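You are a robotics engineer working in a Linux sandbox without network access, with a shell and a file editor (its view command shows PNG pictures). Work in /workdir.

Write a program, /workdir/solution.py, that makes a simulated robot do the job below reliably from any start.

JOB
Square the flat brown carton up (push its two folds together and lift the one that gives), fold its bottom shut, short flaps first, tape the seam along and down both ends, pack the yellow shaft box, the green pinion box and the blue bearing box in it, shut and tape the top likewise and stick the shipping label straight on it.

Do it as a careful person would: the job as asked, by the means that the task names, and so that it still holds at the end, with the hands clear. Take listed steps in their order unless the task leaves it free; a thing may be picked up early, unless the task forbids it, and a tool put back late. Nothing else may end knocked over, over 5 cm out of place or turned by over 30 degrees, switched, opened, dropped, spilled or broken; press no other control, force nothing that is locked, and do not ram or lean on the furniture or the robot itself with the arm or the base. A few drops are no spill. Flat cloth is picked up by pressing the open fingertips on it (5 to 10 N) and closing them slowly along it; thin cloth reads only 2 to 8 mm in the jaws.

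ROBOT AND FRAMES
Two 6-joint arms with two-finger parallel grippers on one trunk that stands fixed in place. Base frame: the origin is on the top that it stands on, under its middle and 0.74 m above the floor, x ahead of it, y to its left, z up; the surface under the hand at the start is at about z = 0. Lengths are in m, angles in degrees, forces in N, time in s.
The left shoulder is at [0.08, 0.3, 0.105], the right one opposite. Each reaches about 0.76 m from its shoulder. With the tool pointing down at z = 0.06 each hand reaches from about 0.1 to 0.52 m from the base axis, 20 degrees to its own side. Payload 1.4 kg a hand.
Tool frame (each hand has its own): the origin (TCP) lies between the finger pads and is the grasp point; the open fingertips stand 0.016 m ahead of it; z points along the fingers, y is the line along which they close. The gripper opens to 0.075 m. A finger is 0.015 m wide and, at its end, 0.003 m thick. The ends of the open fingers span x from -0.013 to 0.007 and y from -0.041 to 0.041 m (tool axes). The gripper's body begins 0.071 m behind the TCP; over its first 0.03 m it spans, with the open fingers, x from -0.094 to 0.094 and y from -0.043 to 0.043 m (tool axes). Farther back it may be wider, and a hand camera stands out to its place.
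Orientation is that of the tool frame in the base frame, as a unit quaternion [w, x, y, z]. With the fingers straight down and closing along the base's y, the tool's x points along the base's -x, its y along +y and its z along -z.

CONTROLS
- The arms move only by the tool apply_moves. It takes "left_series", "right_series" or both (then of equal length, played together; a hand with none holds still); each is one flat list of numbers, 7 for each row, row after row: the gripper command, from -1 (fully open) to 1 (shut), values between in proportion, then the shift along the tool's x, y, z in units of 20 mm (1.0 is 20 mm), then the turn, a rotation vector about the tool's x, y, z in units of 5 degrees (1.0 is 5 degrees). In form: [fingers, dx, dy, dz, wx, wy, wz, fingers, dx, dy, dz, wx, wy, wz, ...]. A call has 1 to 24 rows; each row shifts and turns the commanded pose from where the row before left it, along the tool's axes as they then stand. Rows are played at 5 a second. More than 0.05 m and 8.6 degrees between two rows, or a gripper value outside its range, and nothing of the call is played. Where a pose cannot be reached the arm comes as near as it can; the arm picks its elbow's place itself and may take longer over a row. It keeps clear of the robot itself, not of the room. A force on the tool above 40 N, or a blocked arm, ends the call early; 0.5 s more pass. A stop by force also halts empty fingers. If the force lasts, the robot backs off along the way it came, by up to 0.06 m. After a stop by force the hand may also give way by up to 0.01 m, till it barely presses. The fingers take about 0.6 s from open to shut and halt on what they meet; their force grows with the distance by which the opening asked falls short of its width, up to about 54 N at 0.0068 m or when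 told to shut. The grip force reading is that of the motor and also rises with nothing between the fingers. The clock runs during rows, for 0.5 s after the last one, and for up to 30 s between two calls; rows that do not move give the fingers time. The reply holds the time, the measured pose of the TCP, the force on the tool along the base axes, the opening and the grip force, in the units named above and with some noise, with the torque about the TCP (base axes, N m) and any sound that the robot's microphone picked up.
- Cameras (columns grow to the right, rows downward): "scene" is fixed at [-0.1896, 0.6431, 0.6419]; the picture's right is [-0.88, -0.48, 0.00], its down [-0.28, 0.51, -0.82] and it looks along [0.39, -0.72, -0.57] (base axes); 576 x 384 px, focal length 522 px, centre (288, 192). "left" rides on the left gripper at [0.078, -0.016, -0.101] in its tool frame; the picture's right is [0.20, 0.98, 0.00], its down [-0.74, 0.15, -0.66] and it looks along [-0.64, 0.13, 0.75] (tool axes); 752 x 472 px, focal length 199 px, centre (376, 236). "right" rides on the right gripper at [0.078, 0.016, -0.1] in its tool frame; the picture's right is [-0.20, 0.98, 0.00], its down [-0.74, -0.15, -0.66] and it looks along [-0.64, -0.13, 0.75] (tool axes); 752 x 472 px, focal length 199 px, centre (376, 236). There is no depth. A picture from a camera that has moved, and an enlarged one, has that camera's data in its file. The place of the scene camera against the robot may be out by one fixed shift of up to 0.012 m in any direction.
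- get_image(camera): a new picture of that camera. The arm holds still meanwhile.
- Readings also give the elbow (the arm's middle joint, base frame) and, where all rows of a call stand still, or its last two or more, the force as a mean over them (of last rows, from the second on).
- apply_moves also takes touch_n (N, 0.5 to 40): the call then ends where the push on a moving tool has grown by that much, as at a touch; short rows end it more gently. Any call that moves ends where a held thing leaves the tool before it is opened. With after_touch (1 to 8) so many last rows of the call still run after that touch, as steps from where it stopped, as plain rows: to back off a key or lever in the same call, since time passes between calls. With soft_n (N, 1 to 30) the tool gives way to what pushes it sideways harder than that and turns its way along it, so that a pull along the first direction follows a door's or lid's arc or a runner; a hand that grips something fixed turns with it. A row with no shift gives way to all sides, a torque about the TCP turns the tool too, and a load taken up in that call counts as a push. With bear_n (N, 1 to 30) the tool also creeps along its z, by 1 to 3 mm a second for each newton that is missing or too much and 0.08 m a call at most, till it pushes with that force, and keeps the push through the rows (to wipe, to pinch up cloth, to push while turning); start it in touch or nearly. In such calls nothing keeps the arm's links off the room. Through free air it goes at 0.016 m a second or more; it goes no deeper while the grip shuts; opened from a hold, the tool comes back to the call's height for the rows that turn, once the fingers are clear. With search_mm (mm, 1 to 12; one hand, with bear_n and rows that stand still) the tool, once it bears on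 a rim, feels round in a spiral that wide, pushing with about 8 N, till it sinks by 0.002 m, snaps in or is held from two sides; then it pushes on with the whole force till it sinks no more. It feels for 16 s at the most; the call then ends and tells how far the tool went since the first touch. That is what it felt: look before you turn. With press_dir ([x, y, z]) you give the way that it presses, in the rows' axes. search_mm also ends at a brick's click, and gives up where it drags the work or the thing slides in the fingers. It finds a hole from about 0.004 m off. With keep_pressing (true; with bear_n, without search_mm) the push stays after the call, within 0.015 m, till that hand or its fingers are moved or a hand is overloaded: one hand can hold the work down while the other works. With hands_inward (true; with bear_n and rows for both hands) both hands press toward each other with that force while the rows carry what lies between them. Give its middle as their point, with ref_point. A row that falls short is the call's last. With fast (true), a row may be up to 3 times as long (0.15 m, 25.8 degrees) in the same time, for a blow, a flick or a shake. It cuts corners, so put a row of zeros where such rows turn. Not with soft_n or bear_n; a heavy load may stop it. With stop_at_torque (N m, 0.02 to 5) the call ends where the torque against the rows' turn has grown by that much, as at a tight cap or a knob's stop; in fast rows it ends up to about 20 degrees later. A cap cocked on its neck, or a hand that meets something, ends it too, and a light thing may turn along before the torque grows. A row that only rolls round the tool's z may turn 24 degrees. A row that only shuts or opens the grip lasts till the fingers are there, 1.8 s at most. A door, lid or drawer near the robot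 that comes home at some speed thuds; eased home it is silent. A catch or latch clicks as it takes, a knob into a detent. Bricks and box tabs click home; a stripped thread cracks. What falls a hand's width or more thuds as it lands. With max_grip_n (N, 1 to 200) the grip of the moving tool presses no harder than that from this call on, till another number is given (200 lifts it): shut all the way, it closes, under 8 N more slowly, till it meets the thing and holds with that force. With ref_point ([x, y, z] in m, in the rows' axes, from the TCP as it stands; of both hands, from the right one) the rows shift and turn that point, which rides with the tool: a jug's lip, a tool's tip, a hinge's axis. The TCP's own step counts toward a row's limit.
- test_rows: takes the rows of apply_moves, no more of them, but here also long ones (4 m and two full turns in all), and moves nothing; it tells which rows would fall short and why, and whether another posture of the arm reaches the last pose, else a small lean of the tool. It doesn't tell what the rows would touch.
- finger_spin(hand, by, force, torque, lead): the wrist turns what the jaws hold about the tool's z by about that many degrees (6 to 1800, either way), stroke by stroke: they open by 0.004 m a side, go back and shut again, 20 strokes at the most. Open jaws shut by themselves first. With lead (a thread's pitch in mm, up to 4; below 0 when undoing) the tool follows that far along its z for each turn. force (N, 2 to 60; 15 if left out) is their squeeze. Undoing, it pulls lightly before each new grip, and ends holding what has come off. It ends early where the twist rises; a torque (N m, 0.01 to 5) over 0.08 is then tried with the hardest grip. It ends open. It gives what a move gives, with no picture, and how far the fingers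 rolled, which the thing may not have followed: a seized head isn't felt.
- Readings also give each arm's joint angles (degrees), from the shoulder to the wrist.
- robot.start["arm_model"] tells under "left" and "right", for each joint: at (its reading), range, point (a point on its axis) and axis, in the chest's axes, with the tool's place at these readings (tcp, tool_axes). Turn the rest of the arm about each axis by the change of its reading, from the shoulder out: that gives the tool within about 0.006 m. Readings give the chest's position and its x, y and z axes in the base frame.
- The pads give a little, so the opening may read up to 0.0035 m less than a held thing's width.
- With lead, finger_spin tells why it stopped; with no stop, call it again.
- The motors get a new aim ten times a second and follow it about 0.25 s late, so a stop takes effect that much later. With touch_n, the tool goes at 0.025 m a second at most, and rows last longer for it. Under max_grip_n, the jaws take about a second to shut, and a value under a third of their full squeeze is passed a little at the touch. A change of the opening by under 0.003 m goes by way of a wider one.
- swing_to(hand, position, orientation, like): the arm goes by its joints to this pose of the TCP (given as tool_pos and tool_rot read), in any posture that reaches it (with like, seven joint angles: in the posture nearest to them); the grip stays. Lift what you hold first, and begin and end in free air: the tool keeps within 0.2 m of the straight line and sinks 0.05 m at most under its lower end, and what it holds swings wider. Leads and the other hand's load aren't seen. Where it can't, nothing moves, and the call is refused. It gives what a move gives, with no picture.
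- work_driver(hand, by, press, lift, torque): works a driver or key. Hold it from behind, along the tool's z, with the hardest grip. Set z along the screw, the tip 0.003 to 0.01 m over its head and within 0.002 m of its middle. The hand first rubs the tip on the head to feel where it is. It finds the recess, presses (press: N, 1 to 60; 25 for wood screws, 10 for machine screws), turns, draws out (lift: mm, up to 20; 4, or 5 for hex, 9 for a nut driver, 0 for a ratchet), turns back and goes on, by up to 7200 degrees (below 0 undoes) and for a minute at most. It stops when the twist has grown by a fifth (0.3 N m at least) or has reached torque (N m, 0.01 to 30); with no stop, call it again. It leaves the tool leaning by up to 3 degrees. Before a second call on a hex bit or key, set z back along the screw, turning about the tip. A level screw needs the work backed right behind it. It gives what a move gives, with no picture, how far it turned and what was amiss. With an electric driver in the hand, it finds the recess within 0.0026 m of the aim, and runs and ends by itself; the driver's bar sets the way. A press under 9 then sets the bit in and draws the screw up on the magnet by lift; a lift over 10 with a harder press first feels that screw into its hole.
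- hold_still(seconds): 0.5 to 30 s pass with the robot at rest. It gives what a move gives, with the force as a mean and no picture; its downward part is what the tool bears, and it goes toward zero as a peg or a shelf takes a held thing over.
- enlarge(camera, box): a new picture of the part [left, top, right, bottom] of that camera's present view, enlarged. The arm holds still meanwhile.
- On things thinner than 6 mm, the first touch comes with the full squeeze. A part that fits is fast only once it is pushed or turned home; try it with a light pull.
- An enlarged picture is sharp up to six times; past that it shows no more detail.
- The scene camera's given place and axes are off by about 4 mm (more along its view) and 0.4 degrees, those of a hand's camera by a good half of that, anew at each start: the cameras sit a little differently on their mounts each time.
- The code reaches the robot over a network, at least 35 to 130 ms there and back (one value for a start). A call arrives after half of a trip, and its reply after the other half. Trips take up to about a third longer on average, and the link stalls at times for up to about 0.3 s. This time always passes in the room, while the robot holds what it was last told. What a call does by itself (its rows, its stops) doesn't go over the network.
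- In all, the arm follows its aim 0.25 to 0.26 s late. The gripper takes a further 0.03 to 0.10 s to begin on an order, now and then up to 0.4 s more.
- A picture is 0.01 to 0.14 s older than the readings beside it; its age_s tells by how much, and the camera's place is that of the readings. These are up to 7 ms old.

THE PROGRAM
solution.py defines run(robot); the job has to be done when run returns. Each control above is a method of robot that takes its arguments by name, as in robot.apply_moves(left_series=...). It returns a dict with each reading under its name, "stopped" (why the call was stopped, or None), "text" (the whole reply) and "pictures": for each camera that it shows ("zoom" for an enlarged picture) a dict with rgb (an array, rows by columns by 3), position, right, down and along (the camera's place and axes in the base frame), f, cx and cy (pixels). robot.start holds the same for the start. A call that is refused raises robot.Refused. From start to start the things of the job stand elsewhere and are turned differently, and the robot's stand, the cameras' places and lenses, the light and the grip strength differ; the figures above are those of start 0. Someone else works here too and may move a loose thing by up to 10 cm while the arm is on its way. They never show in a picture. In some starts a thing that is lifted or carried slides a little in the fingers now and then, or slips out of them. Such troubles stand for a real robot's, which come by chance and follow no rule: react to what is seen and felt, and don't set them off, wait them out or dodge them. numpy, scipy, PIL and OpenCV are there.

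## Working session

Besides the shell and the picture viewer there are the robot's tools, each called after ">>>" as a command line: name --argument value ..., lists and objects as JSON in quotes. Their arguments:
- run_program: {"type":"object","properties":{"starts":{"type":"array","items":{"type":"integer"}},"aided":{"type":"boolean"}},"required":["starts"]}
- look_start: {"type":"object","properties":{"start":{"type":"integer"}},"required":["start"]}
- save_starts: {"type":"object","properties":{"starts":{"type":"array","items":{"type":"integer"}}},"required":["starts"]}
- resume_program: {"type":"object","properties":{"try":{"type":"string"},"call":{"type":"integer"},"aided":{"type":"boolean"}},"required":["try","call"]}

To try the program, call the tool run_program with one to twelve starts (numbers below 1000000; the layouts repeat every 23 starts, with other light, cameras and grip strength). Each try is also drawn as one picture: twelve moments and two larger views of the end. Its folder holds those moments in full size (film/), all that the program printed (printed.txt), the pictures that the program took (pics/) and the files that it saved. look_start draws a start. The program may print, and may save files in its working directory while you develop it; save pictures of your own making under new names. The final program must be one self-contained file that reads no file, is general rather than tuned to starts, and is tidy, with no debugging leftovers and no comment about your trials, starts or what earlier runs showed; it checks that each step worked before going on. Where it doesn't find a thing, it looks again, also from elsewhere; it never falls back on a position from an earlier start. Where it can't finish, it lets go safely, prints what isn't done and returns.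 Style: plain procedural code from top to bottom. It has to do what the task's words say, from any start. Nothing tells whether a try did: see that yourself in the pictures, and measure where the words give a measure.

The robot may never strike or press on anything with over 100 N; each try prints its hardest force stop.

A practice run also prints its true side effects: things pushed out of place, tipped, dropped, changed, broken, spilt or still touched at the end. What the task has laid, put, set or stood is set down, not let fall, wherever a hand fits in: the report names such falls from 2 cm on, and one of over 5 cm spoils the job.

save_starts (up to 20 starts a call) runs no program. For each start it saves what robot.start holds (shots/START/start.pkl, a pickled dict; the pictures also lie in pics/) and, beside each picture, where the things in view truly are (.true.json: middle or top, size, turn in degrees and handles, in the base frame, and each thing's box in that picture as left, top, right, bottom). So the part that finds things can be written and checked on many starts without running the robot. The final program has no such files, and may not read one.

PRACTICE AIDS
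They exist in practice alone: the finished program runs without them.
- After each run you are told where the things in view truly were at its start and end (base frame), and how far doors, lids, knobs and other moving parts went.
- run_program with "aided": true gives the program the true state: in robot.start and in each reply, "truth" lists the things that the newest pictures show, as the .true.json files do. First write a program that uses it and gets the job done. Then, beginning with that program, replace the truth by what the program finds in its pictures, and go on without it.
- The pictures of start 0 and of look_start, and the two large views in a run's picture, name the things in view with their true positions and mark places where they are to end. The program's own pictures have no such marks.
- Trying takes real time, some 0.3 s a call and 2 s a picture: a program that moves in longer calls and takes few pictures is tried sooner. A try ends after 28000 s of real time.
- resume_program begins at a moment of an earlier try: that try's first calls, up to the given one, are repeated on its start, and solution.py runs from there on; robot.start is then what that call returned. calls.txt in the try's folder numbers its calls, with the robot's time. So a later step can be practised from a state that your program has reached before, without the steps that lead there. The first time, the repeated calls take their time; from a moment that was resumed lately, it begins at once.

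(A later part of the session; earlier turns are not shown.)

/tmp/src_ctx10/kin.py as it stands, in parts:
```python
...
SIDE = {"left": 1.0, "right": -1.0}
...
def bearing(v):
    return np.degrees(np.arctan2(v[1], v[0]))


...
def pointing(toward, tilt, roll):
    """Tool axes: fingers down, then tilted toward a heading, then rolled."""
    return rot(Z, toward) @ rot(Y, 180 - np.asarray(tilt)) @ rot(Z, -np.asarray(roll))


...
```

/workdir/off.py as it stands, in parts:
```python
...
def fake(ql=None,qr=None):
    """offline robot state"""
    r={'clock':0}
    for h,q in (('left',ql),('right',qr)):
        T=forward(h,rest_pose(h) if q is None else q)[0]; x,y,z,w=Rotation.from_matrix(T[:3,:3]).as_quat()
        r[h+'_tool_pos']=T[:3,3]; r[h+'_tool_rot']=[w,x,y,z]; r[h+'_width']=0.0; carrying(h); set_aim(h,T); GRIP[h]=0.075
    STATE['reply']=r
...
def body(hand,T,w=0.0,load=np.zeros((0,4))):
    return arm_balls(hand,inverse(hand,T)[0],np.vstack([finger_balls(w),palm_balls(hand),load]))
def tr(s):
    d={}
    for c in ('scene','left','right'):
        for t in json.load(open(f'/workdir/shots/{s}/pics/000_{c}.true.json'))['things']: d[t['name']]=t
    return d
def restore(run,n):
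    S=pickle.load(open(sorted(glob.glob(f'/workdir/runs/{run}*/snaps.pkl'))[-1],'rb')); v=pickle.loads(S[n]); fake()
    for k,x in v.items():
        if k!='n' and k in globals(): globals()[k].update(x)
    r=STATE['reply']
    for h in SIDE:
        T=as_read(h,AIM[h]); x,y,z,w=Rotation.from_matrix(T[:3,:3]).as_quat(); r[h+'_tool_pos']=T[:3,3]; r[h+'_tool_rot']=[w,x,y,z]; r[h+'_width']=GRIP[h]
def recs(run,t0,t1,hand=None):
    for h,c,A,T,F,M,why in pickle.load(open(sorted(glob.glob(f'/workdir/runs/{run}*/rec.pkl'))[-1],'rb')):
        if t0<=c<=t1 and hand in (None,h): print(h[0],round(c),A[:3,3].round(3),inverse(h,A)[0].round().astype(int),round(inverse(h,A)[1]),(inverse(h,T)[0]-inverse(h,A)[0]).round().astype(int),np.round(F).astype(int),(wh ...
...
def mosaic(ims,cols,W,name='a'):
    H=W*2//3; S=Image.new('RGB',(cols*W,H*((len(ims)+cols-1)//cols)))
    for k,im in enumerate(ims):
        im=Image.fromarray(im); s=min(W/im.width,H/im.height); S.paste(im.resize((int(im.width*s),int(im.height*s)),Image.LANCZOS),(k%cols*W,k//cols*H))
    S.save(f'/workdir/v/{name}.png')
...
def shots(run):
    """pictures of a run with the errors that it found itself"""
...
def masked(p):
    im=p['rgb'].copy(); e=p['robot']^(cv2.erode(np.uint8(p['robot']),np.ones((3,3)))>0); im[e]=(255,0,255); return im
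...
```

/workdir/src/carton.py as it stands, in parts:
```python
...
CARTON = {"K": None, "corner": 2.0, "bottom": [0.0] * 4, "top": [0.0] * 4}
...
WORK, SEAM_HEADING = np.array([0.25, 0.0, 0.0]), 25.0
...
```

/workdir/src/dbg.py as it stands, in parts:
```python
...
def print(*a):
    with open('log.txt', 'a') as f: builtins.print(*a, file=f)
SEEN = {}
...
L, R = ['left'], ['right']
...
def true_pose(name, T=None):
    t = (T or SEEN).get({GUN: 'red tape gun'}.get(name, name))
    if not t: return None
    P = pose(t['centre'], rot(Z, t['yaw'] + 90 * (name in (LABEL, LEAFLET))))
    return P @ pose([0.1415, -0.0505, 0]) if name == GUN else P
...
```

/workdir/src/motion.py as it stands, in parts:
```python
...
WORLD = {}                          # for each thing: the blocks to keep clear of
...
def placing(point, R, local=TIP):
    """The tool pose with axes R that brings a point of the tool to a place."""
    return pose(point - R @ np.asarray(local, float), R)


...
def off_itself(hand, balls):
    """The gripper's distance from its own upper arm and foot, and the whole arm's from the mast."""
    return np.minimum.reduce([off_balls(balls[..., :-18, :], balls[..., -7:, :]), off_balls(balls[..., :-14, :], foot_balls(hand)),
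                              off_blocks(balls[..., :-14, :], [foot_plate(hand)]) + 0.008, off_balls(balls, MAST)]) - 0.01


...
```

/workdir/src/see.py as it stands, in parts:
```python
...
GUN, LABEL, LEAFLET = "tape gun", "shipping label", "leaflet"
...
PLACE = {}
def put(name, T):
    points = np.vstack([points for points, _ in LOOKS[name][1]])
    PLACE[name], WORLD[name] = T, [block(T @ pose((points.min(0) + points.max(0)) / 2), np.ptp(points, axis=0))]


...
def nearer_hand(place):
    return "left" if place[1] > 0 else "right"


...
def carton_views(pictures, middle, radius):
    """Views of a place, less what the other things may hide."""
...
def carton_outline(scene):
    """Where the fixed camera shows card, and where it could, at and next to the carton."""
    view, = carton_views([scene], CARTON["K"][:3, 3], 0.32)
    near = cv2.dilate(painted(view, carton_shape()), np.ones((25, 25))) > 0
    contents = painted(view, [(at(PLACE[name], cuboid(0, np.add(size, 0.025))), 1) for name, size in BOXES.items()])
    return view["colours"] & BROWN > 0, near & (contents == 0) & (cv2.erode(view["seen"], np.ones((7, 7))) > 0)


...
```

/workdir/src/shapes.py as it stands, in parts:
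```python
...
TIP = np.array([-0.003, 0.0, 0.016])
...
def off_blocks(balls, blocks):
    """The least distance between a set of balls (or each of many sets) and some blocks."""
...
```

View /workdir/runs/069_start12/film.png

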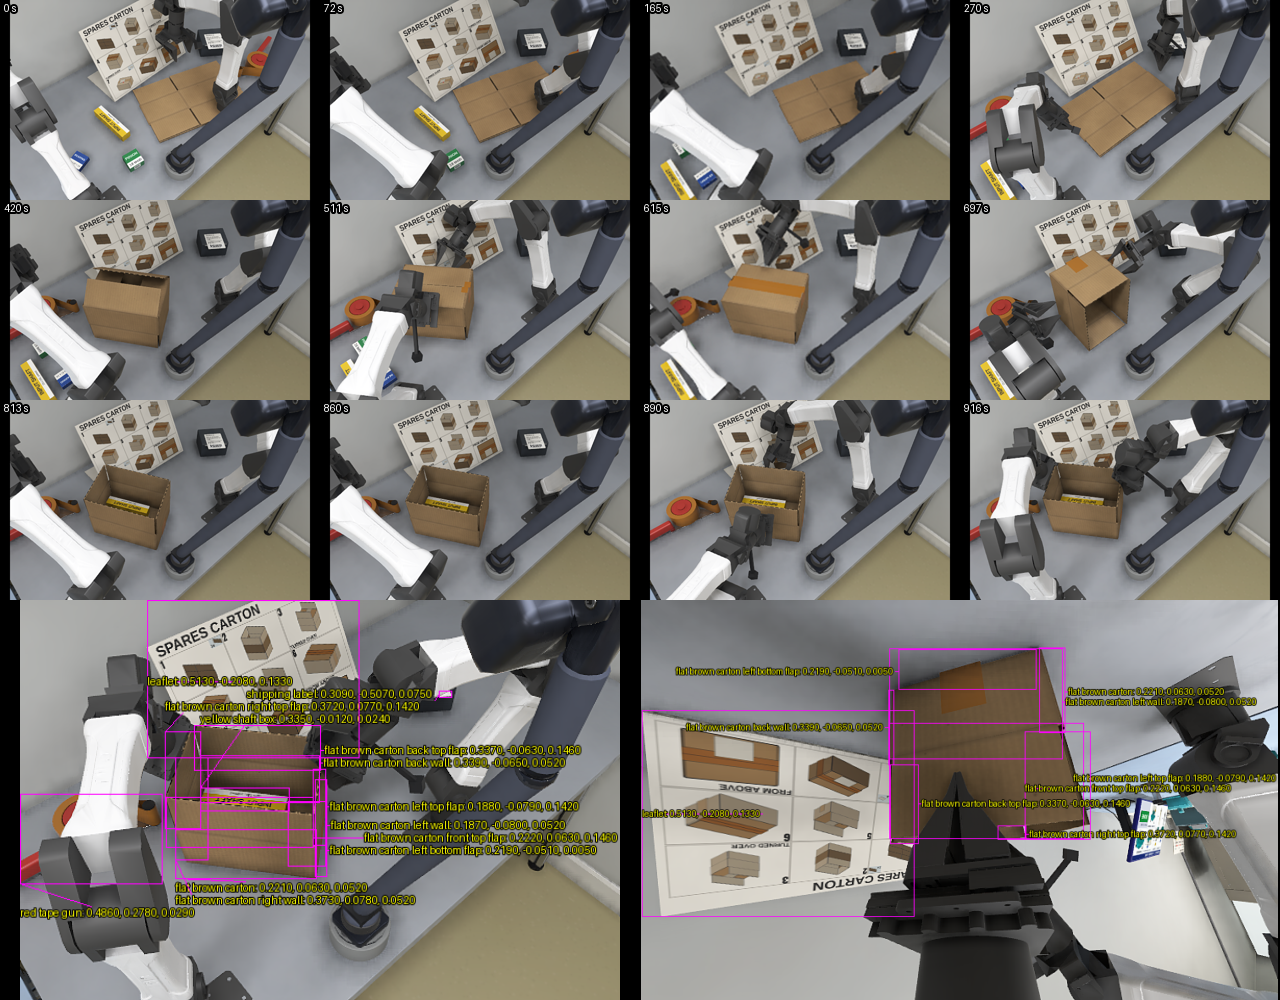

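```bash
cd /workdir; for r in 069_start18 069_start9; do W=150 ./lg.sh $r "pack the boxes" "fold the top" | grep -v "^ carton"; done; cat > t.py <<'E'
exec(open('off.py').read())
restore('069_start12',489)
recs('069_start12',812,830)
print({k:(v[:3,3].round(3),round(bearing(v[:3,0]))) for k,v in PLACE.items()})
E
python3 t.py; grep -n "^48[3-9]" runs/069_start12/calls.txt | cut -c1-260; cat src/dbg.py | sed -n 1,126p | grep -n "def " 
```

```text
== call 360: pack the boxes
 pair 2097 1327 cost 3.41 .42 room .045
[578] bent: l[-9 -15 21] 4d r[15 10 14] 5d | K[.246 -.003 .052] yaw-154 up+z~0 c90 b[90,90,90,90] t[152,1?,124,5]
[580] held: l[17 -24 35] 9d r[1 -3 2] 1d | K[.246 -.003 .052] yaw-154 up+z~0 c90 b[90?,90,90,90] t[90,1,125,6]
[588] bent: l[17 -24 35] 9d r[10 -3 18] 3d | K[.246 -.003 .052] yaw-154 up+z~0 c90 b[90,90,90,90] t[90,43,125,6]
[592] free: l[-3 -2 2] 1d r[0 -3 2] 0d | K[.246 -.003 .052] yaw-154 up+z~0 c90 b[90?,90,90,90] t[90,21,83,-2]
== call 377: flaps
 pair 956 997 cost .17 .15 room .036
[613] bent: l[3 -7 20] 4d r[17 23 47] 12d | K[.246 .003 .052] yaw-153 up+z~0 c90 b[90,90,90,90] t[90,90,90,90]
[615] free: l[-1 -2 -1] 1d r[-1 -3 1] 0d | K[.245 .003 .052] yaw-153 up+z~0 c90 b[90,90,90?,90] t[90,53,88,51]
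 flaps [88, 50, 88, 50] [88, 90, 88, 50] 1.6
== call 389: flaps
== call 389: fold the top shut
== call 397: pack the boxes
 pair 2097 1439 cost 3.39 .48 room .041
[643] bent: l[-10 -11 19] 4d r[16 14 9] 5d | K[.249 .001 .052] yaw-155 up+z~0 c90 b[90,90,90,90] t[155,1?,126,5]
[645] held: l[15 -22 34] 8d r[1 2 -3] 0d | K[.248 .001 .052] yaw-155 up+z~0 c90 b[90?,90,90,90] t[92,1,127,5]
[654] bent: l[15 -22 34] 8d r[10 0 12] 3d | K[.248 .001 .052] yaw-156 up+z~0 c90 b[90?,90,90,90] t[92,48,127,6]
[658] free: l[1 0 -3] 1d r[1 2 -2] 0d | K[.248 .002 .052] yaw-155 up+z~0 c90 b[90?,90,90,90] t[92,24,84,-1]
== call 414: flaps
 pair 1195 984 cost .17 .14 room .036
[680] bent: l[3 -8 19] 4d r[20 33 48] 13d | K[.247 .009 .052] yaw-156 up+z~0 c90 b[90,90,90,90] t[92,90,90,90]
[682] free: l[1 -1 -1] 1d r[2 1 -3] 1d | K[.247 .009 .052] yaw-156 up+z~0 c90 b[90,90,90?,90] t[92,53,88,51]
== call 427: flaps
== call 427: fold the top shut
l 816 [0.369 0.12  0.181] [-21  -6 105  47 -31 -37] 40 [ 0  1 -2  1  0  0] [-2  0 -2] 
r 820 [ 0.123 -0.1    0.181] [ 89 -34 123  63 -37 -48] 20 [0 0 0 1 0 0] [0 2 2] 
l 822 [0.36  0.106 0.19 ] [-35 -13 111  38  -4 -28] 49 [0 0 0 0 0 0] [ 1  1 -1] stopped in row 11 (right hand)
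r 822 [ 0.163 -0.083  0.161] [ 67 -24 119  57 -15 -26] 27 [0 0 0 0 0 0] [2 0 2] stopped in row 11 (right hand)
l 824 [0.347 0.117 0.228] [-35 -15 103  48  -4 -28] 39 [ 0  1  0  1 -3  1] [-1  0 -2] 
r 825 [ 0.155 -0.089  0.203] [ 69 -24 109  66 -16 -28] 17 [ 0  0  1 -2  0  0] [ 0 -1 -2] 
l 827 [0.315 0.286 0.418] [  20  -25   75   80  -50 -100] 7 [ 1  0  0  1 -1  0] [ 1 -3 -4] 
r 829 [ 0.295 -0.279  0.421] [-20 -25  75  80  50 100] 4 [ 1 -2  3 -4 -1 -3] [-1  0  2] 
{'leaflet': (array([ 0.505, -0.203,  0.   ]), 0), 'tape gun': (array([0.432, 0.14 , 0.029]), -91), 'shipping label': (array([ 0.308, -0.512,  0.075]), -33), 'yellow shaft box': (array([ 0.262, -0.055,  0.029]), -26), 'green pinion box': (array([ 0.34 , -0.009,  0.027]), 154), 'blue bearing box': (array([0.28 , 0.021, 0.022]), -26)}
483:483 811.1 s get_image
484:484 811.2 s get_image
485:485 812.6 s get_image
486:486 816.4 s apply_moves
487:487 819.5 s apply_moves
488:488 819.6 s get_image
489:489 822.4 s apply_moves
6:def print(*a):
9:def truth():
13:def note(reply):
21:def play(tracks, **o):
29:def true_carton():
53:def cs():
59:def sh(tag, hands=('left','right'), things=True):
65:def zoom(p, size=0.5):
74:def tp(p, head=0, tilt=0, roll=0):
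76:def chk(hand, Ts):
82:def others():
87:def true_world():
94:def sync():
98:def pic(size=0.7): zoom(CARTON['K'][:3,3]+0.05*Z,size)
99:def wait(t): note(STATE['robot'].hold_still(seconds=t))
100:def gunlog(step):
105:def take(camera, box=None):
111:def true_pose(name, T=None):
116:def dbg_thing(name, T, alike, pictures):
119:def lab(tag):
122:def dbg_carton(alike, found):
```

```bash
cd /workdir; grep -h "^\[" runs/069_start12/log.txt | awk -F'[][/s]' '$2>640' | sed -E 's/ [lr]\[[^]]*\] e\[[^]]*\] [0-9]+d( F\[[^]]*\])?//g; s/ b\[[^]]*\]//' | cut -c1-110 | head -30; for d in runs/06[5-9]*; do echo -n "$(basename $d): "; grep -h "low:" $d/log.txt | tail -1 | grep -o " t\[.*" ; done | tr '\n' ';'; sed -n 75,130p src/shapes.py
```

```text
[649s/859] squeeze: | K[0.266 -0.001 0.139] yaw-144 up-z~2 c88 t[-0,0,-0?,-0]
[650s/860] half: | K[0.262 -0.002 0.141] yaw-144 up-z~3 c88 t[-0,0,-0?,-1]
[652s/862] carried: | K[0.254 -0.003 0.141] yaw-145 up-z~3 c88 t[-0,0,-0?,-1]
[661s/878] brought: | K[0.252 -0.003 0.136] yaw-145 up-z~0 c88 t[-0?,0?,-0?,-0]
[673s/889] squeeze: | K[0.255 -0.003 0.137] yaw-146 up-z~0 c88 t[-0,-0,-0,-0]
[676s/895] half: | K[0.273 0.002 0.197] yaw-157 up-z~45 c88 t[-0,-0,-0,-0]
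[680s/900] carried: | K[0.292 0.001 0.129] yaw90 up+x~1 c88 t[-0,-0,-0,-0]
[689s/914] brought: | K[0.291 0.001 0.123] yaw90 up+x~2 c88 t[-0,-0,-0?,-0]
[699s/923] squeeze: | K[0.291 0.003 0.124] yaw91 up+x~2 c88 t[-0,-0,1,-0]
[702s/928] half: | K[0.265 0.003 0.137] yaw-19 up+z~43 c88 t[-0,-0,1,-0]
[706s/932] carried: | K[0.249 0.002 0.056] yaw-26 up+z~3 c88 t[-0,-0,1,-0]
[716s/947] brought: | K[0.247 0.001 0.052] yaw-26 up+z~0 c88 t[-0,-0,1,-0]
[736s/970] low: w0.0350 | K[0.247 0.001 0.052] yaw-26 up+z~0 c88 t[-0,-0,1,-0]
[756s/993] low: w0.0523 | K[0.247 0.001 0.052] yaw-26 up+z~0 c88 t[-0,-0,1,-0]
[779s/1019] low: w0.0516 | K[0.252 -0.001 0.052] yaw-27 up+z~0 c88 t[-0,-0,1,-0]
[797s/1038] squeeze: | K[0.254 0.002 0.057] yaw-28 up+z~3 c88 t[-0?,0,1,12]
[800s/1042] half: | K[0.257 -0.002 0.056] yaw-1 up+z~2 c88 t[-0?,1,1,15]
[802s/1045] carried: | K[0.256 -0.003 0.056] yaw30 up+z~3 c88 t[-0?,1,1,17]
[811s/1059] brought: | K[0.25 0.005 0.052] yaw30 up+z~0 c88 t[-0,1,1,4]
[845s/1100] squeeze: | K[0.271 0.006 0.052] yaw34 up+z~0 c88 t[2,1,1,4]
[846s/1102] half: | K[0.266 0.005 0.052] yaw35 up+z~0 c88 t[2,1,1,4]
[848s/1105] carried: | K[0.255 0.002 0.052] yaw35 up+z~0 c88 t[1,1,1,4]
[858s/1122] brought: | K[0.253 0.002 0.052] yaw35 up+z~0 c88 t[1,1,1,4]
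[892s/1161] squeeze: | K[0.27 -0.001 0.052] yaw39 up+z~0 c88 t[1,1,2,4]
[893s/1164] half: | K[0.263 -0.001 0.052] yaw38 up+z~0 c88 t[1,1,2,4]
[894s/1166] carried: | K[0.253 -0.001 0.052] yaw35 up+z~0 c88 t[1,1,2,4]
[905s/1184] brought: | K[0.252 -0. 0.052] yaw35 up+z~0 c88 t[1,1,1,4]
065_start5: 066_start0: 067_start10:  t[0,1,1,0];067_start11:  t[1,1,1,-0];067_start14:  t[0,1,1,-0];067_start15:  t[1,1,1,0];067_start7:  t[1,-0,1,-0];067_start9:  t[0?,0,0,0];068_start16:  t[-2,1,1,-0];068_start18:  t[1?,0,-1,0];068_start19:  t[0,1,1,-0];068_start20:  t[1?,1,1,-0];068_start21:  t[0,1,1,-0];068_start22:  t[0,1,0,0];069_start0:  t[-0?,0,0,0];069_start12:  t[-0,-0,1,-0];069_start18:  t[0?,1,-0,-0];069_start2:  t[-0,0,0,0];069_start9:  t[0?,1,1,0];
def off_table(balls):
    return np.min(balls[..., 2] - balls[..., 3], -1)


# ---------------------------------------------------------------- the carton
# Its frame lies in its middle: x along the long walls, z from the bottom to the top. Walls and flaps are
# numbered round z, beginning with the short wall at +x. A flap is open at 0 degrees and shut at 90.

LENGTH, WIDTH, HEIGHT, CARD, FLAP = 0.24, 0.17, 0.102, 0.004, 0.086


def carton_walls(corner):
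    """For each wall its frame (x outward, z toward the top), length and height, at a corner angle (90 is square)."""
    slant = heading(-corner) * WIDTH / 2
    walls = []
    for k, (middle, outward) in enumerate(((X * LENGTH / 2, 90 - corner), (-slant, 90), (-X * LENGTH / 2, 270 - corner), (slant, 270))):
        T = pose(middle + heading(outward) * CARD / 2, rot(Z, outward))
        walls.append((T, LENGTH, HEIGHT) if k % 2 else (T, WIDTH, HEIGHT - 2 * CARD))
    return walls


def carton_blocks(K, corner=90.0, bottom=(0, 0, 0, 0), top=(0, 0, 0, 0)):
    """The four walls, the four bottom flaps and the four top flaps."""
    walls = carton_walls(corner)
    blocks = [block(K @ T, (CARD, length, height)) for T, length, height in walls]
    for end, angles in ((-1, bottom), (1, top)):
        for (T, length, height), angle in zip(walls, angles):
            hinge = K @ T @ pose(end * height / 2 * Z, rot(Y, -end * angle))
            blocks.append(block(hinge @ pose(end * FLAP / 2 * Z), (CARD, length - 0.006, FLAP)))
    return blocks


# ---------------------------------------------------------------- the tape gun
# Its frame lies in the roller's middle: x along the handle toward the roller, z up as it lies on the table.

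ROLLER, ROLL, HUB, GUN_LEVEL = 0.012, 0.053, 0.036, 0.029
ROLL_MIDDLE, HANDLE_ROOT, HANDLE_END = np.array([[-0.1025, 0.0595, 0], [-0.1615, 0.0335, 0], [-0.295, 0.0335, 0]])
GUN_HOLD = pose((-0.1795, 0.0335, -0.007), frame(-Z, -Y))
GUN_BALLS = np.vstack([string_of(-0.017 * Z, 0.017 * Z, ROLLER, 3), string_of(HANDLE_ROOT, HANDLE_END + 0.015 * X, 0.018, 5),
                       string_of((-0.03, 0.018, 0), (-0.05, 0.035, 0), 0.024, 2),
                       [(*(ROLL_MIDDLE + 0.028 * heading(a)), 0.03) for a in range(0, 360, 60)]])


def carried(T, balls):
    return np.column_stack([at(T, balls[:, :3]), balls[:, 3]])


# ---------------------------------------------------------------- the leaflet
# It leans back over a foot plate. Its frame lies in the plate's middle, x toward its back.

LEAFLET_FOOT, LEAFLET_LEAN = np.array([0.193, 0.42, 0.004]), 30


def leaflet_blocks(T):
    return [block(T @ pose((-0.02, 0, 0.133), rot(Y, LEAFLET_LEAN)), (0.004, 0.42, 0.305)), block(T, LEAFLET_FOOT)]
```

```bash
cd /workdir; cat src/pictures.py; sed -n 59,98p off.py; cat > t.py <<'E'
exec(open('off.py').read())
P=shots('069_start0')
print([(p['n'],p['camera']) for p in P if 508<p['n']<519])
E
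python3 t.py
```

```text
# ---------------------------------------------------------------- pictures

CAMERA_ERROR = {camera: pose() for camera in ("left", "right", "scene")}


def given_pose(picture):
    R = np.column_stack([picture["right"], picture["down"], picture["along"]])
    return pose(picture["position"], Rotation.from_matrix(R).as_matrix())


def camera_pose(picture):
    """Where the camera truly was, as far as that is known by now."""
    camera, T = picture["camera"], given_pose(picture)
    if camera in SIDE:
        T = as_true(camera, T @ inv(EYE[camera])) @ EYE[camera]
    return T @ CAMERA_ERROR[camera]


def project(picture, points):
    p = at(inv(picture["pose"]), points)
    return p[..., :2] / np.maximum(p[..., 2:], 1e-3) * picture["f"] + (picture["cx"] - 0.5, picture["cy"] - 0.5)


def rays(picture, pixels):
    xy = (np.asarray(pixels, float) - (picture["cx"] - 0.5, picture["cy"] - 0.5)) / picture["f"]
    return np.concatenate([xy, np.ones_like(xy[..., :1])], -1) @ picture["pose"][:3, :3].T


def on_level(picture, pixels, height):
    d, eye = rays(picture, pixels), picture["pose"][:3, 3]
    return eye + d * ((height - eye[2]) / np.minimum(d[..., 2:], -1e-3))


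def covered(picture, balls):
    """The pixels on which some balls show."""
    mask = np.zeros(picture["rgb"].shape[:2], np.uint8)
    balls = balls[at(inv(picture["pose"]), balls[:, :3])[:, 2] > 1.2 * balls[:, 3]]
    rims = frame(balls[:, :3] - picture["pose"][:3, 3], picture["pose"][:3, 1]) @ heading(np.arange(0, 360, 30)).T
    for ball, rim in zip(balls, rims):
        cv2.fillConvexPoly(mask, np.int32(np.clip(project(picture, ball[:3] + ball[3] * rim.T), -9000, 9000)), 1)
    return mask > 0


def take(camera, box=None):
    """A new picture, with the camera's true pose and the pixels that the robot itself may hide."""
    robot = STATE["robot"]
    if camera in SIDE and not STATE["still"]:
        pause(0.5)
    if box is None:
        reply = robot.get_image(camera=camera)
    else:
        reply = robot.enlarge(camera=camera, box=[int(round(v)) for v in box])
    if "truth" in reply: STATE["truth"] = reply["truth"]; SEEN.update(truth())  # DBG
    return prepared(dict(reply["pictures"][camera if box is None else "zoom"], camera=camera))


def prepared(picture):
    camera = picture["camera"]
    picture["pose"] = camera_pose(picture)
    parts = [body_now(hand) + (0, 0, 0, 0.005 if hand == camera else 0.012) for hand in SIDE]
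    picture["robot"] = covered(picture, np.vstack(parts + [foot_balls(hand) for hand in SIDE] + [MAST]))
    return picture


def scene_near(place, size):
    """The scene camera's picture, enlarged round a place."""
    whole = STATE["scene"]
    centre = np.array([whole["cx"], whole["cy"]])
    half = centre * min(1.0, size / 2 * whole["f"] / whole["cy"] / np.linalg.norm(whole["pose"][:3, 3] - place))
    middle = np.clip(project(whole, place), half, 2 * centre - half)
    return take("scene", [*(middle - half), *(middle + half)])


def overview():
    """Pictures of the work place from both hands at rest."""
    for hand in SIDE:
        travel(hand, rest_pose(hand))
    return [take(hand) for hand in SIDE]


def look(hand, eye, target):
    """Take a hand's camera near a place and picture a target from there, clear of the fingers."""
    toward, tilt, roll, k = grid(np.arange(0, 360, 20), np.arange(0, 91, 15), np.arange(-120, 121, 30), range(5))
    easy = arm_base(hand) + 0.2 * heading(bearing(target - arm_base(hand))) + 0.22 * Z
    eyes = eye + np.outer((0, 0.15, 0.35, 0.6, 1), easy - eye)[k]
    options = placing(eyes, pointing(toward, tilt, roll), EYE[hand][:3, 3])
    seen = np.einsum("nji,nj->ni", (options @ EYE[hand])[:, :3, :3], unit(target - eyes))
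    extra = 6 * (1 - seen @ unit((0, -0.42, 1))) + 0.3 * k
    travel(hand, best_option(hand, options[extra < 2, None], GRIP[hand], None, [body_now(OTHER[hand])], extra[extra < 2], ())[0])
    return take(hand)
def mosaic(ims,cols,W,name='a'):
    H=W*2//3; S=Image.new('RGB',(cols*W,H*((len(ims)+cols-1)//cols)))
    for k,im in enumerate(ims):
        im=Image.fromarray(im); s=min(W/im.width,H/im.height); S.paste(im.resize((int(im.width*s),int(im.height*s)),Image.LANCZOS),(k%cols*W,k//cols*H))
    S.save(f'/workdir/v/{name}.png')
class Rb: pass
def session(run):
    """pictures of a run, prepared with no errors known"""
    s=int(run.split('start')[1]); fake(); r=Rb(); f=glob.glob(f'/workdir/runs/{run}/start.pkl'); r.start=pickle.load(open(f[0] if f else f'/workdir/shots/{s}/start.pkl','rb')); connect(r)
    for h in SIDE: JOINT_ERROR[h]=np.zeros(6); BASE_ERROR[h]=np.zeros(3)
    for c in CAMERA_ERROR: CAMERA_ERROR[c]=pose()
    P=pics(run); again(P); return P
def again(P):
    for p in P:
        STATE['reply']=p['reply']
        for h in SIDE: GRIP[h]=opening(h)
        prepared(p)
def ready(s):
    P=session(f'058_start{s}')
    for k,v in pickle.load(open('/workdir/cal058.pkl','rb'))[s].items(): globals()[k].update(v)
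    again(P); T={}
    for p in P: T.update(p['truth'])
    return P,T
SEEN={}
exec('def true_pose'+open('/workdir/src/dbg.py').read().split('def true_pose')[1])
def shots(run):
    """pictures of a run with the errors that it found itself"""
    fake(); S=pickle.load(open(f'/workdir/runs/{run}/snaps.pkl','rb')); v=pickle.loads(S[max(S)])
    for k in ('HOME','EYE','JOINT_ERROR','BASE_ERROR','CAMERA_ERROR','TINT','STATE'): globals()[k].update(v[k])
    P=pics(run)
    for p in P:
        p['snap']=pickle.loads(S[max(k for k in S if k<=p['n'])]); STATE['reply']=p['reply']
        for k in ('GRIP','LOAD'): globals()[k].update(p['snap'][k])
        prepared(p)
    return P
def recal(P):
    solve_errors(P[:22])
    for p in P: p['pose']=camera_pose(p)
def masked(p):
    im=p['rgb'].copy(); e=p['robot']^(cv2.erode(np.uint8(p['robot']),np.ones((3,3)))>0); im[e]=(255,0,255); return im
[(512, 'left'), (513, 'right'), (514, 'scene'), (517, 'scene')]
```

```bash
cd /workdir; cat > t.py <<'E'
exec(open('off.py').read())
P={p['n']:p for p in shots('069_start0')}
ims=[]
for k in ('CARTON','WORLD','PLACE'): globals()[k].update(P[517]['snap'][k])
o=[]
for n in (514,517):
    b,s=carton_outline(P[n]); o.append((b,s)); v,=carton_views([P[n]],CARTON['K'][:3,3],0.32)
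    ims+=[masked(P[n]), np.uint8(np.stack([b*255,s*120,0*s],-1))]
ch=(o[0][0]^o[1][0])&o[0][1]&o[1][1]; ims[3][ch]=255
mosaic(ims,2,450)
E
python3 t.py; cat src/fit.py | sed -n 1,60p
```

```text
# ---------------------------------------------------------------- matching shapes to pictures
# A shape is a list of convex parts, each with its colour; they are painted one over the other.

BROWN, ORANGE, YELLOW, GREEN, BLUE, RED, WHITE, DARK = (1 << k for k in range(8))
# For each colour: its range of hues, and its least strength where it is darker and where it is lighter than the table.
HUES = {BROWN: (-67, -45, 0.23, 0.23), ORANGE: (-70, -45, 0.66, 0.66), YELLOW: (-98, -72, 0.55, 0.12),
        GREEN: (-162, -122, 0.33, 0.12), BLUE: (100, 145, 0.33, 0.45), RED: (-28, 8, 0.45, 0.3)}
TINT = {}       # for each camera: how it shows the grey table


def pixel_grid(shape):
    return np.stack(np.meshgrid(np.arange(shape[1]), np.arange(shape[0])), -1)


def learn_tints(pictures):
    samples = {camera: [] for camera in CAMERA_ERROR}
    for p in pictures:
        rgb, spot = p["rgb"] + 1.0, on_level(p, pixel_grid(p["rgb"].shape), 0)
        table = np.all(np.abs(spot - 0.17 * X) < (0.17, 0.38, 0.01), -1) & ~p["robot"] & (rgb.min(-1) > np.maximum(50, 0.68 * rgb.max(-1)))
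        samples[p["camera"]].append(rgb[table] / rgb[table][:, 1:2])
    TINT.update({camera: np.median(np.vstack(found), 0) for camera, found in samples.items()})


def colours(picture, rgb, seen):
    """For each pixel the sum of the colours that it may be called."""
    rgb = (cv2.GaussianBlur(np.float32(rgb), (0, 0), 0.7) + 1) / np.float32(TINT[picture["camera"]])
    u, v = np.log(rgb[..., 0] / rgb[..., 1]), np.log(rgb[..., 2] / rgb[..., 1])
    hue, strength, light = np.degrees(np.arctan2(v, u)), np.hypot(u, v), rgb.max(-1)
    grey = seen & (strength < 0.2)
    level = np.percentile(light[grey], 60) if grey.any() else 128
    masks = {colour: (hue > low) & (hue < high) & (strength > np.interp(light / level, (0.9, 1.2), least)) & (light > 25)
             for colour, (low, high, *least) in HUES.items()}
    masks.update({WHITE: grey & (light > min(1.2 * level, 245)), DARK: (strength < 0.3) & (light < 0.62 * level)})
    return np.uint8(sum(colour * (mask & seen) for colour, mask in masks.items()))


def sampled(picture, points):
    """What a picture shows at a grid of places: the picture's part, where it shows any, and the colours."""
    uv = np.float32(np.clip(project(picture, points), -9, 9000))
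    seen = cv2.remap(np.uint8(~picture["robot"]), uv, None, cv2.INTER_NEAREST) > 0
    rgb = cv2.remap(picture["rgb"], uv, None, cv2.INTER_LINEAR, borderMode=cv2.BORDER_REPLICATE)
    return {"rgb": rgb, "seen": np.uint8(255 * seen), "colours": colours(picture, rgb, seen)}


def view_of(picture, middle, radius, size=260):
    """The picture as if the camera had looked straight at a place."""
    eye = picture["pose"][:3, 3]
    f = size / 2 / np.tan(np.arcsin(min(0.8, radius / np.linalg.norm(middle - eye))))
    view = {"pose": pose(eye, frame(middle - eye, picture["pose"][:3, 1])), "f": f, "cx": size / 2, "cy": size / 2}
    return {**view, **sampled(picture, eye + rays(view, pixel_grid((size, size)))), "sharp": min(1.0, picture["f"] / f)}


def hulls(view, shape):
    pixels = np.int32(16 * project(view, np.vstack([points for points, _ in shape])).clip(-2000, 2000))
    return [cv2.convexHull(corners) for corners in np.split(pixels, np.cumsum([len(points) for points, _ in shape])[:-1])]


def painted(view, shape):
```

View /workdir/v/a.png

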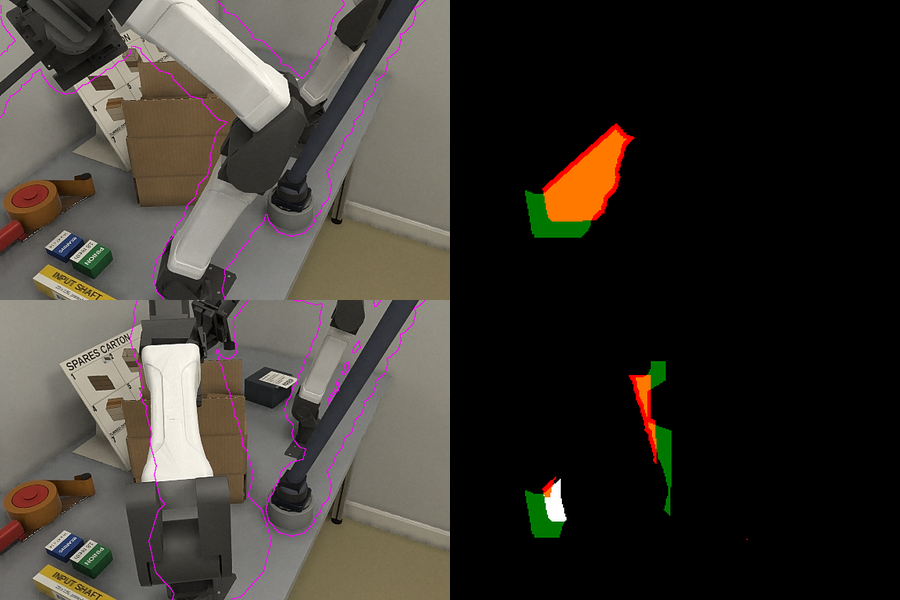

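```bash
cd /workdir; rm -rf /tmp/src_ctx11; cp -r src /tmp/src_ctx11; for r in 0 12; do grep -h "^ *carton .* err" runs/069_start$r/log.txt | grep -v " c2 " | sed -E 's/ *carton ([0-9.]+) c[0-9]+ err (\[[^]]*\]) \[ *-?[0-9]+ +-?[0-9]+ +(-?[0-9]+)\].*/\1\2\3/; s/ +/ /g; s/0\./\./' | tr '\n' ';'; echo; done; grep -n "option right" runs/069_start12/log.txt | head; grep -h "option right" runs/069_start18/log.txt | head -4; sed -n 60,132p src/fit.py; sed -n 122,126p src/dbg.py
```

```text
.98[ 3 -2 0]1;.98[ 4 -2 0]1;.95[4 0 0]1;1.00[4 0 0]4;.89[5 0 0]0;1.00[5 0 0]3;.96[4 0 0]1;1.00[4 0 0]1;.97[ 3 -2 0]1;1.00[ 3 -2 0]1;.96[4 0 0]1;1.00[4 0 0]1;.96[ 2 -2 0]1;1.00[ 2 -2 0]1;
.98[ 3 -1 0]0;.96[4 0 0]0;.99[4 0 0]0;.93[3 0 0]0;.98[3 0 0]0;.97[4 2 0]1;.99[4 2 1]0;.96[2 0 0]1;.99[2 0 0]0;.97[3 0 1]0;.99[3 0 1]1;.97[3 0 1]-1;.99[3 0 1]-1;.97[4 0 0]-1;.99[4 0 1]0;.98[3 0 1]-1;.99[3 0 1]0;.97[4 4 2]0;.97[3 1 1]0;.98[3 1 1]0;.96[4 1 1]0;.87[4 1 1]0;.96[4 0 1]-1;.88[4 0 1]0;.96[4 1 1]0;.88[4 1 1]0;.96[3 1 1]0;.89[3 1 1]0;.96[3 0 1]0;.88[3 0 1]0;
111:   option right 162 cost 3.09 margin 34 room -0.009
125:   option right 657 cost 0.52 margin 24 room 0.027
144:   option right 162 cost 2.75 margin 35 room -0.008
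161:   option right 654 cost 0.51 margin 21 room 0.027
181:   option right 474 cost 0.27 margin 13 room 0.073
   option right 162 cost 1.05 margin 38 room 0.003
   option right 651 cost 0.43 margin 27 room 0.027
   option right 496 cost 0.36 margin 12 room 0.070
   option right 311 cost 0.20 margin 27 room 0.054
def painted(view, shape):
    canvas = np.zeros_like(view["seen"])
    for hull, (_, colour) in zip(hulls(view, shape), shape):
        cv2.fillConvexPoly(canvas, hull, colour, shift=4)
    return canvas


def edges(view):
    """Above 0 where a view shows an edge and below 0 where it is even."""
    blur = 0.6 + 0.6 / view["sharp"]
    light = cv2.GaussianBlur(np.log(np.float32(view["rgb"]) + 20), (0, 0), blur)
    step = np.hypot(*np.gradient(light, axis=(0, 1))).max(-1) * blur
    return (np.tanh(step / 0.09) - 0.45) * (view["seen"] > 0)


def along_edges(view, shape):
    canvas = np.zeros_like(view["seen"])
    for hull in hulls(view, shape):
        cv2.fillConvexPoly(canvas, hull, 0, shift=4)
        cv2.polylines(canvas, [hull], True, 1, shift=4)
    return view["sharp"] * view["edges"][canvas > 0].sum()


def tally(views, shape):
    """How many of a shape's pixels show its colour, how many show anything, and how many it has."""
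    canvases = [painted(view, shape) for view in views]
    return sum(view["sharp"] * np.array([cv2.countNonZero(part) for part in (canvas & view["colours"], canvas & view["seen"], canvas)])
               for view, canvas in zip(views, canvases))


def score(views, shape):
    return tally(views, shape) @ (2, -1, 0)


def likeness(views, shape, colour):
    """From 0 to 1: how well a shape covers what the views show of a colour, and nothing else."""
    right, seen, whole = tally(views, shape)
    left_over = sum(view["sharp"] * np.count_nonzero((view["colours"] & colour) * (painted(view, shape) == 0)) for view in views)
    return right / max(seen + 0.7 * left_over, 0.25 * whole, 1)


def climb(merit, guesses, spread, rounds=14):
    """The values near the best of some guesses that have the most merit."""
    random, spread = np.random.default_rng(0), np.diag(np.asarray(spread, float))
    best = np.asarray(max(guesses, key=merit), float)
    for _ in range(rounds):
        steps = random.normal(size=(4 + 3 * len(best), len(best))) @ spread.T
        steps = np.vstack([steps, -steps, 0 * best])
        good = steps[np.argsort([-merit(best + step) for step in steps])[:len(steps) // 5]]
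        best = best + good.mean(0)
        spread = np.linalg.cholesky(0.35 * spread @ spread.T + 0.65 * good.T @ good / len(good))
    return best


def moved(T, change):
    """A pose shifted along the table and turned on the spot."""
    return pose(T[:3, 3] + (change[0], change[1], 0), rot(Z, change[2]) @ T[:3, :3])


def placed(T, shape):
    return [(at(T, points), colour) for points, colour in shape]


def cuboid(middle, size):
    return middle + np.column_stack(grid(*[(-0.5, 0.5)] * 3)) * size


def shape_of(blocks, colour=1, wider=0.0):
    return [(at(T, cuboid(0, 2 * half + wider)), colour) for T, half in blocks]


def cylinder(middle, radius, low, high):
    return np.vstack([middle + radius * heading(np.arange(0, 360, 20)) + z * Z for z in (low, high)])
def dbg_carton(alike, found):
    c = STATE.get('true carton') or (true_carton() if STATE.get('truth') else {}); s = f"   carton {alike:.2f} c{found['corner']:.0f}"
    if c.get('fresh'): s += f" err {((found['K'][:3,3]-c['K'][:3,3])*1000).round().astype(int)} {np.degrees(rotvec(found['K'][:3,:3]@c['K'][:3,:3].T)).round().astype(int)} c{found['corner']-c['corner']:.1f}"
    else: s += f" {found['K'][:3,3].round(3)} {bearing(found['K'][:3,0]):.0f}"
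    print(s)
```

```bash
cd /workdir; sed -n 111,115p src/dbg.py; ls shots | tr '\n' ' '; cat > t.py <<'E'
exec(open('off.py').read())
fake()
for s in sorted(map(int,os.listdir('shots'))):
    if s>22: continue
    SEEN.clear(); SEEN.update(tr(s))
    if LABEL not in SEEN: print(s,'no label'); continue
    put(LABEL,true_pose(LABEL)); L=PLACE[LABEL]
    pusher=nearer_hand(L[:3,3]); along=SIDE[pusher]*Y; out=[]
    for off in (0.03,0.015,0,-0.015,-0.03,-0.045,-0.06):
        fold=WORK+(off+0.12+0.172+0.003+0.012)*along+0.01*Z
        T=placing(fold,pointing(bearing(-along),25,90*SIDE[pusher]),TIP-0.003*Z); b=body(pusher,T)
        out.append(f"{1000*off_blocks(b,WORLD[LABEL]):.0f}/{1000*off_itself(pusher,b):.0f}")
    print(s,L[:2,3].round(3),round(bearing(L[:3,0])),*out)
E
python3 t.py
```

```text
def true_pose(name, T=None):
    t = (T or SEEN).get({GUN: 'red tape gun'}.get(name, name))
    if not t: return None
    P = pose(t['centre'], rot(Z, t['yaw'] + 90 * (name in (LABEL, LEAFLET))))
    return P @ pose([0.1415, -0.0505, 0]) if name == GUN else P
0 1 10 11 12 13 14 15 16 17 18 19 2 20 21 22 3 4 5 6 7 8 9 0 [ 0.223 -0.472] -9 -3/40 11/33 26/28 40/24 55/22 70/22 85/24
1 [0.042 0.55 ] 180 132/40 144/33 148/28 149/24 150/22 151/22 152/24
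2 [ 0.323 -0.422] -25 -20/40 -20/33 -10/28 -10/24 -5/22 5/22 18/24
3 [0.092 0.6  ] 180 162/40 174/33 186/28 198/24 199/22 201/22 202/24
4 [0.001 0.66 ] -167 250/40 264/33 265/28 266/24 268/22 269/22 270/24
5 [0.085 0.606] 179 168/40 182/33 195/28 204/24 205/22 207/22 208/24
6 [0.042 0.5  ] 180 96/40 98/33 99/28 100/24 101/22 102/22 103/24
7 [0.092 0.6  ] 180 162/40 174/33 186/28 198/24 199/22 201/22 202/24
8 [0.092 0.55 ] 180 116/40 129/33 143/28 149/24 150/22 151/22 152/24
9 [0.092 0.6  ] 180 162/40 174/33 186/28 198/24 199/22 201/22 202/24
10 [0.092 0.55 ] 180 116/40 129/33 143/28 149/24 150/22 151/22 152/24
11 [0.042 0.55 ] 180 132/40 144/33 148/28 149/24 150/22 151/22 152/24
12 [ 0.309 -0.507] -36 12/40 25/33 40/28 54/24 69/22 84/22 99/24
13 [0.042 0.55 ] 180 132/40 144/33 148/28 149/24 150/22 151/22 152/24
14 [0.042 0.55 ] 180 132/40 144/33 148/28 149/24 150/22 151/22 152/24
15 [0.092 0.6  ] 180 162/40 174/33 186/28 198/24 199/22 201/22 202/24
16 [0.042 0.55 ] 180 132/40 144/33 148/28 149/24 150/22 151/22 152/24
17 [0.042 0.55 ] 180 132/40 144/33 148/28 149/24 150/22 151/22 152/24
18 [0.092 0.6  ] 180 162/40 174/33 186/28 198/24 199/22 201/22 202/24
19 [0.092 0.5  ] 180 73/40 85/33 98/28 100/24 101/22 102/22 103/24
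20 [0.042 0.55 ] 180 132/40 144/33 148/28 149/24 150/22 151/22 152/24
21 [0.042 0.55 ] 180 132/40 144/33 148/28 149/24 150/22 151/22 152/24
22 [0.042 0.55 ] 180 132/40 144/33 148/28 149/24 150/22 151/22 152/24
```

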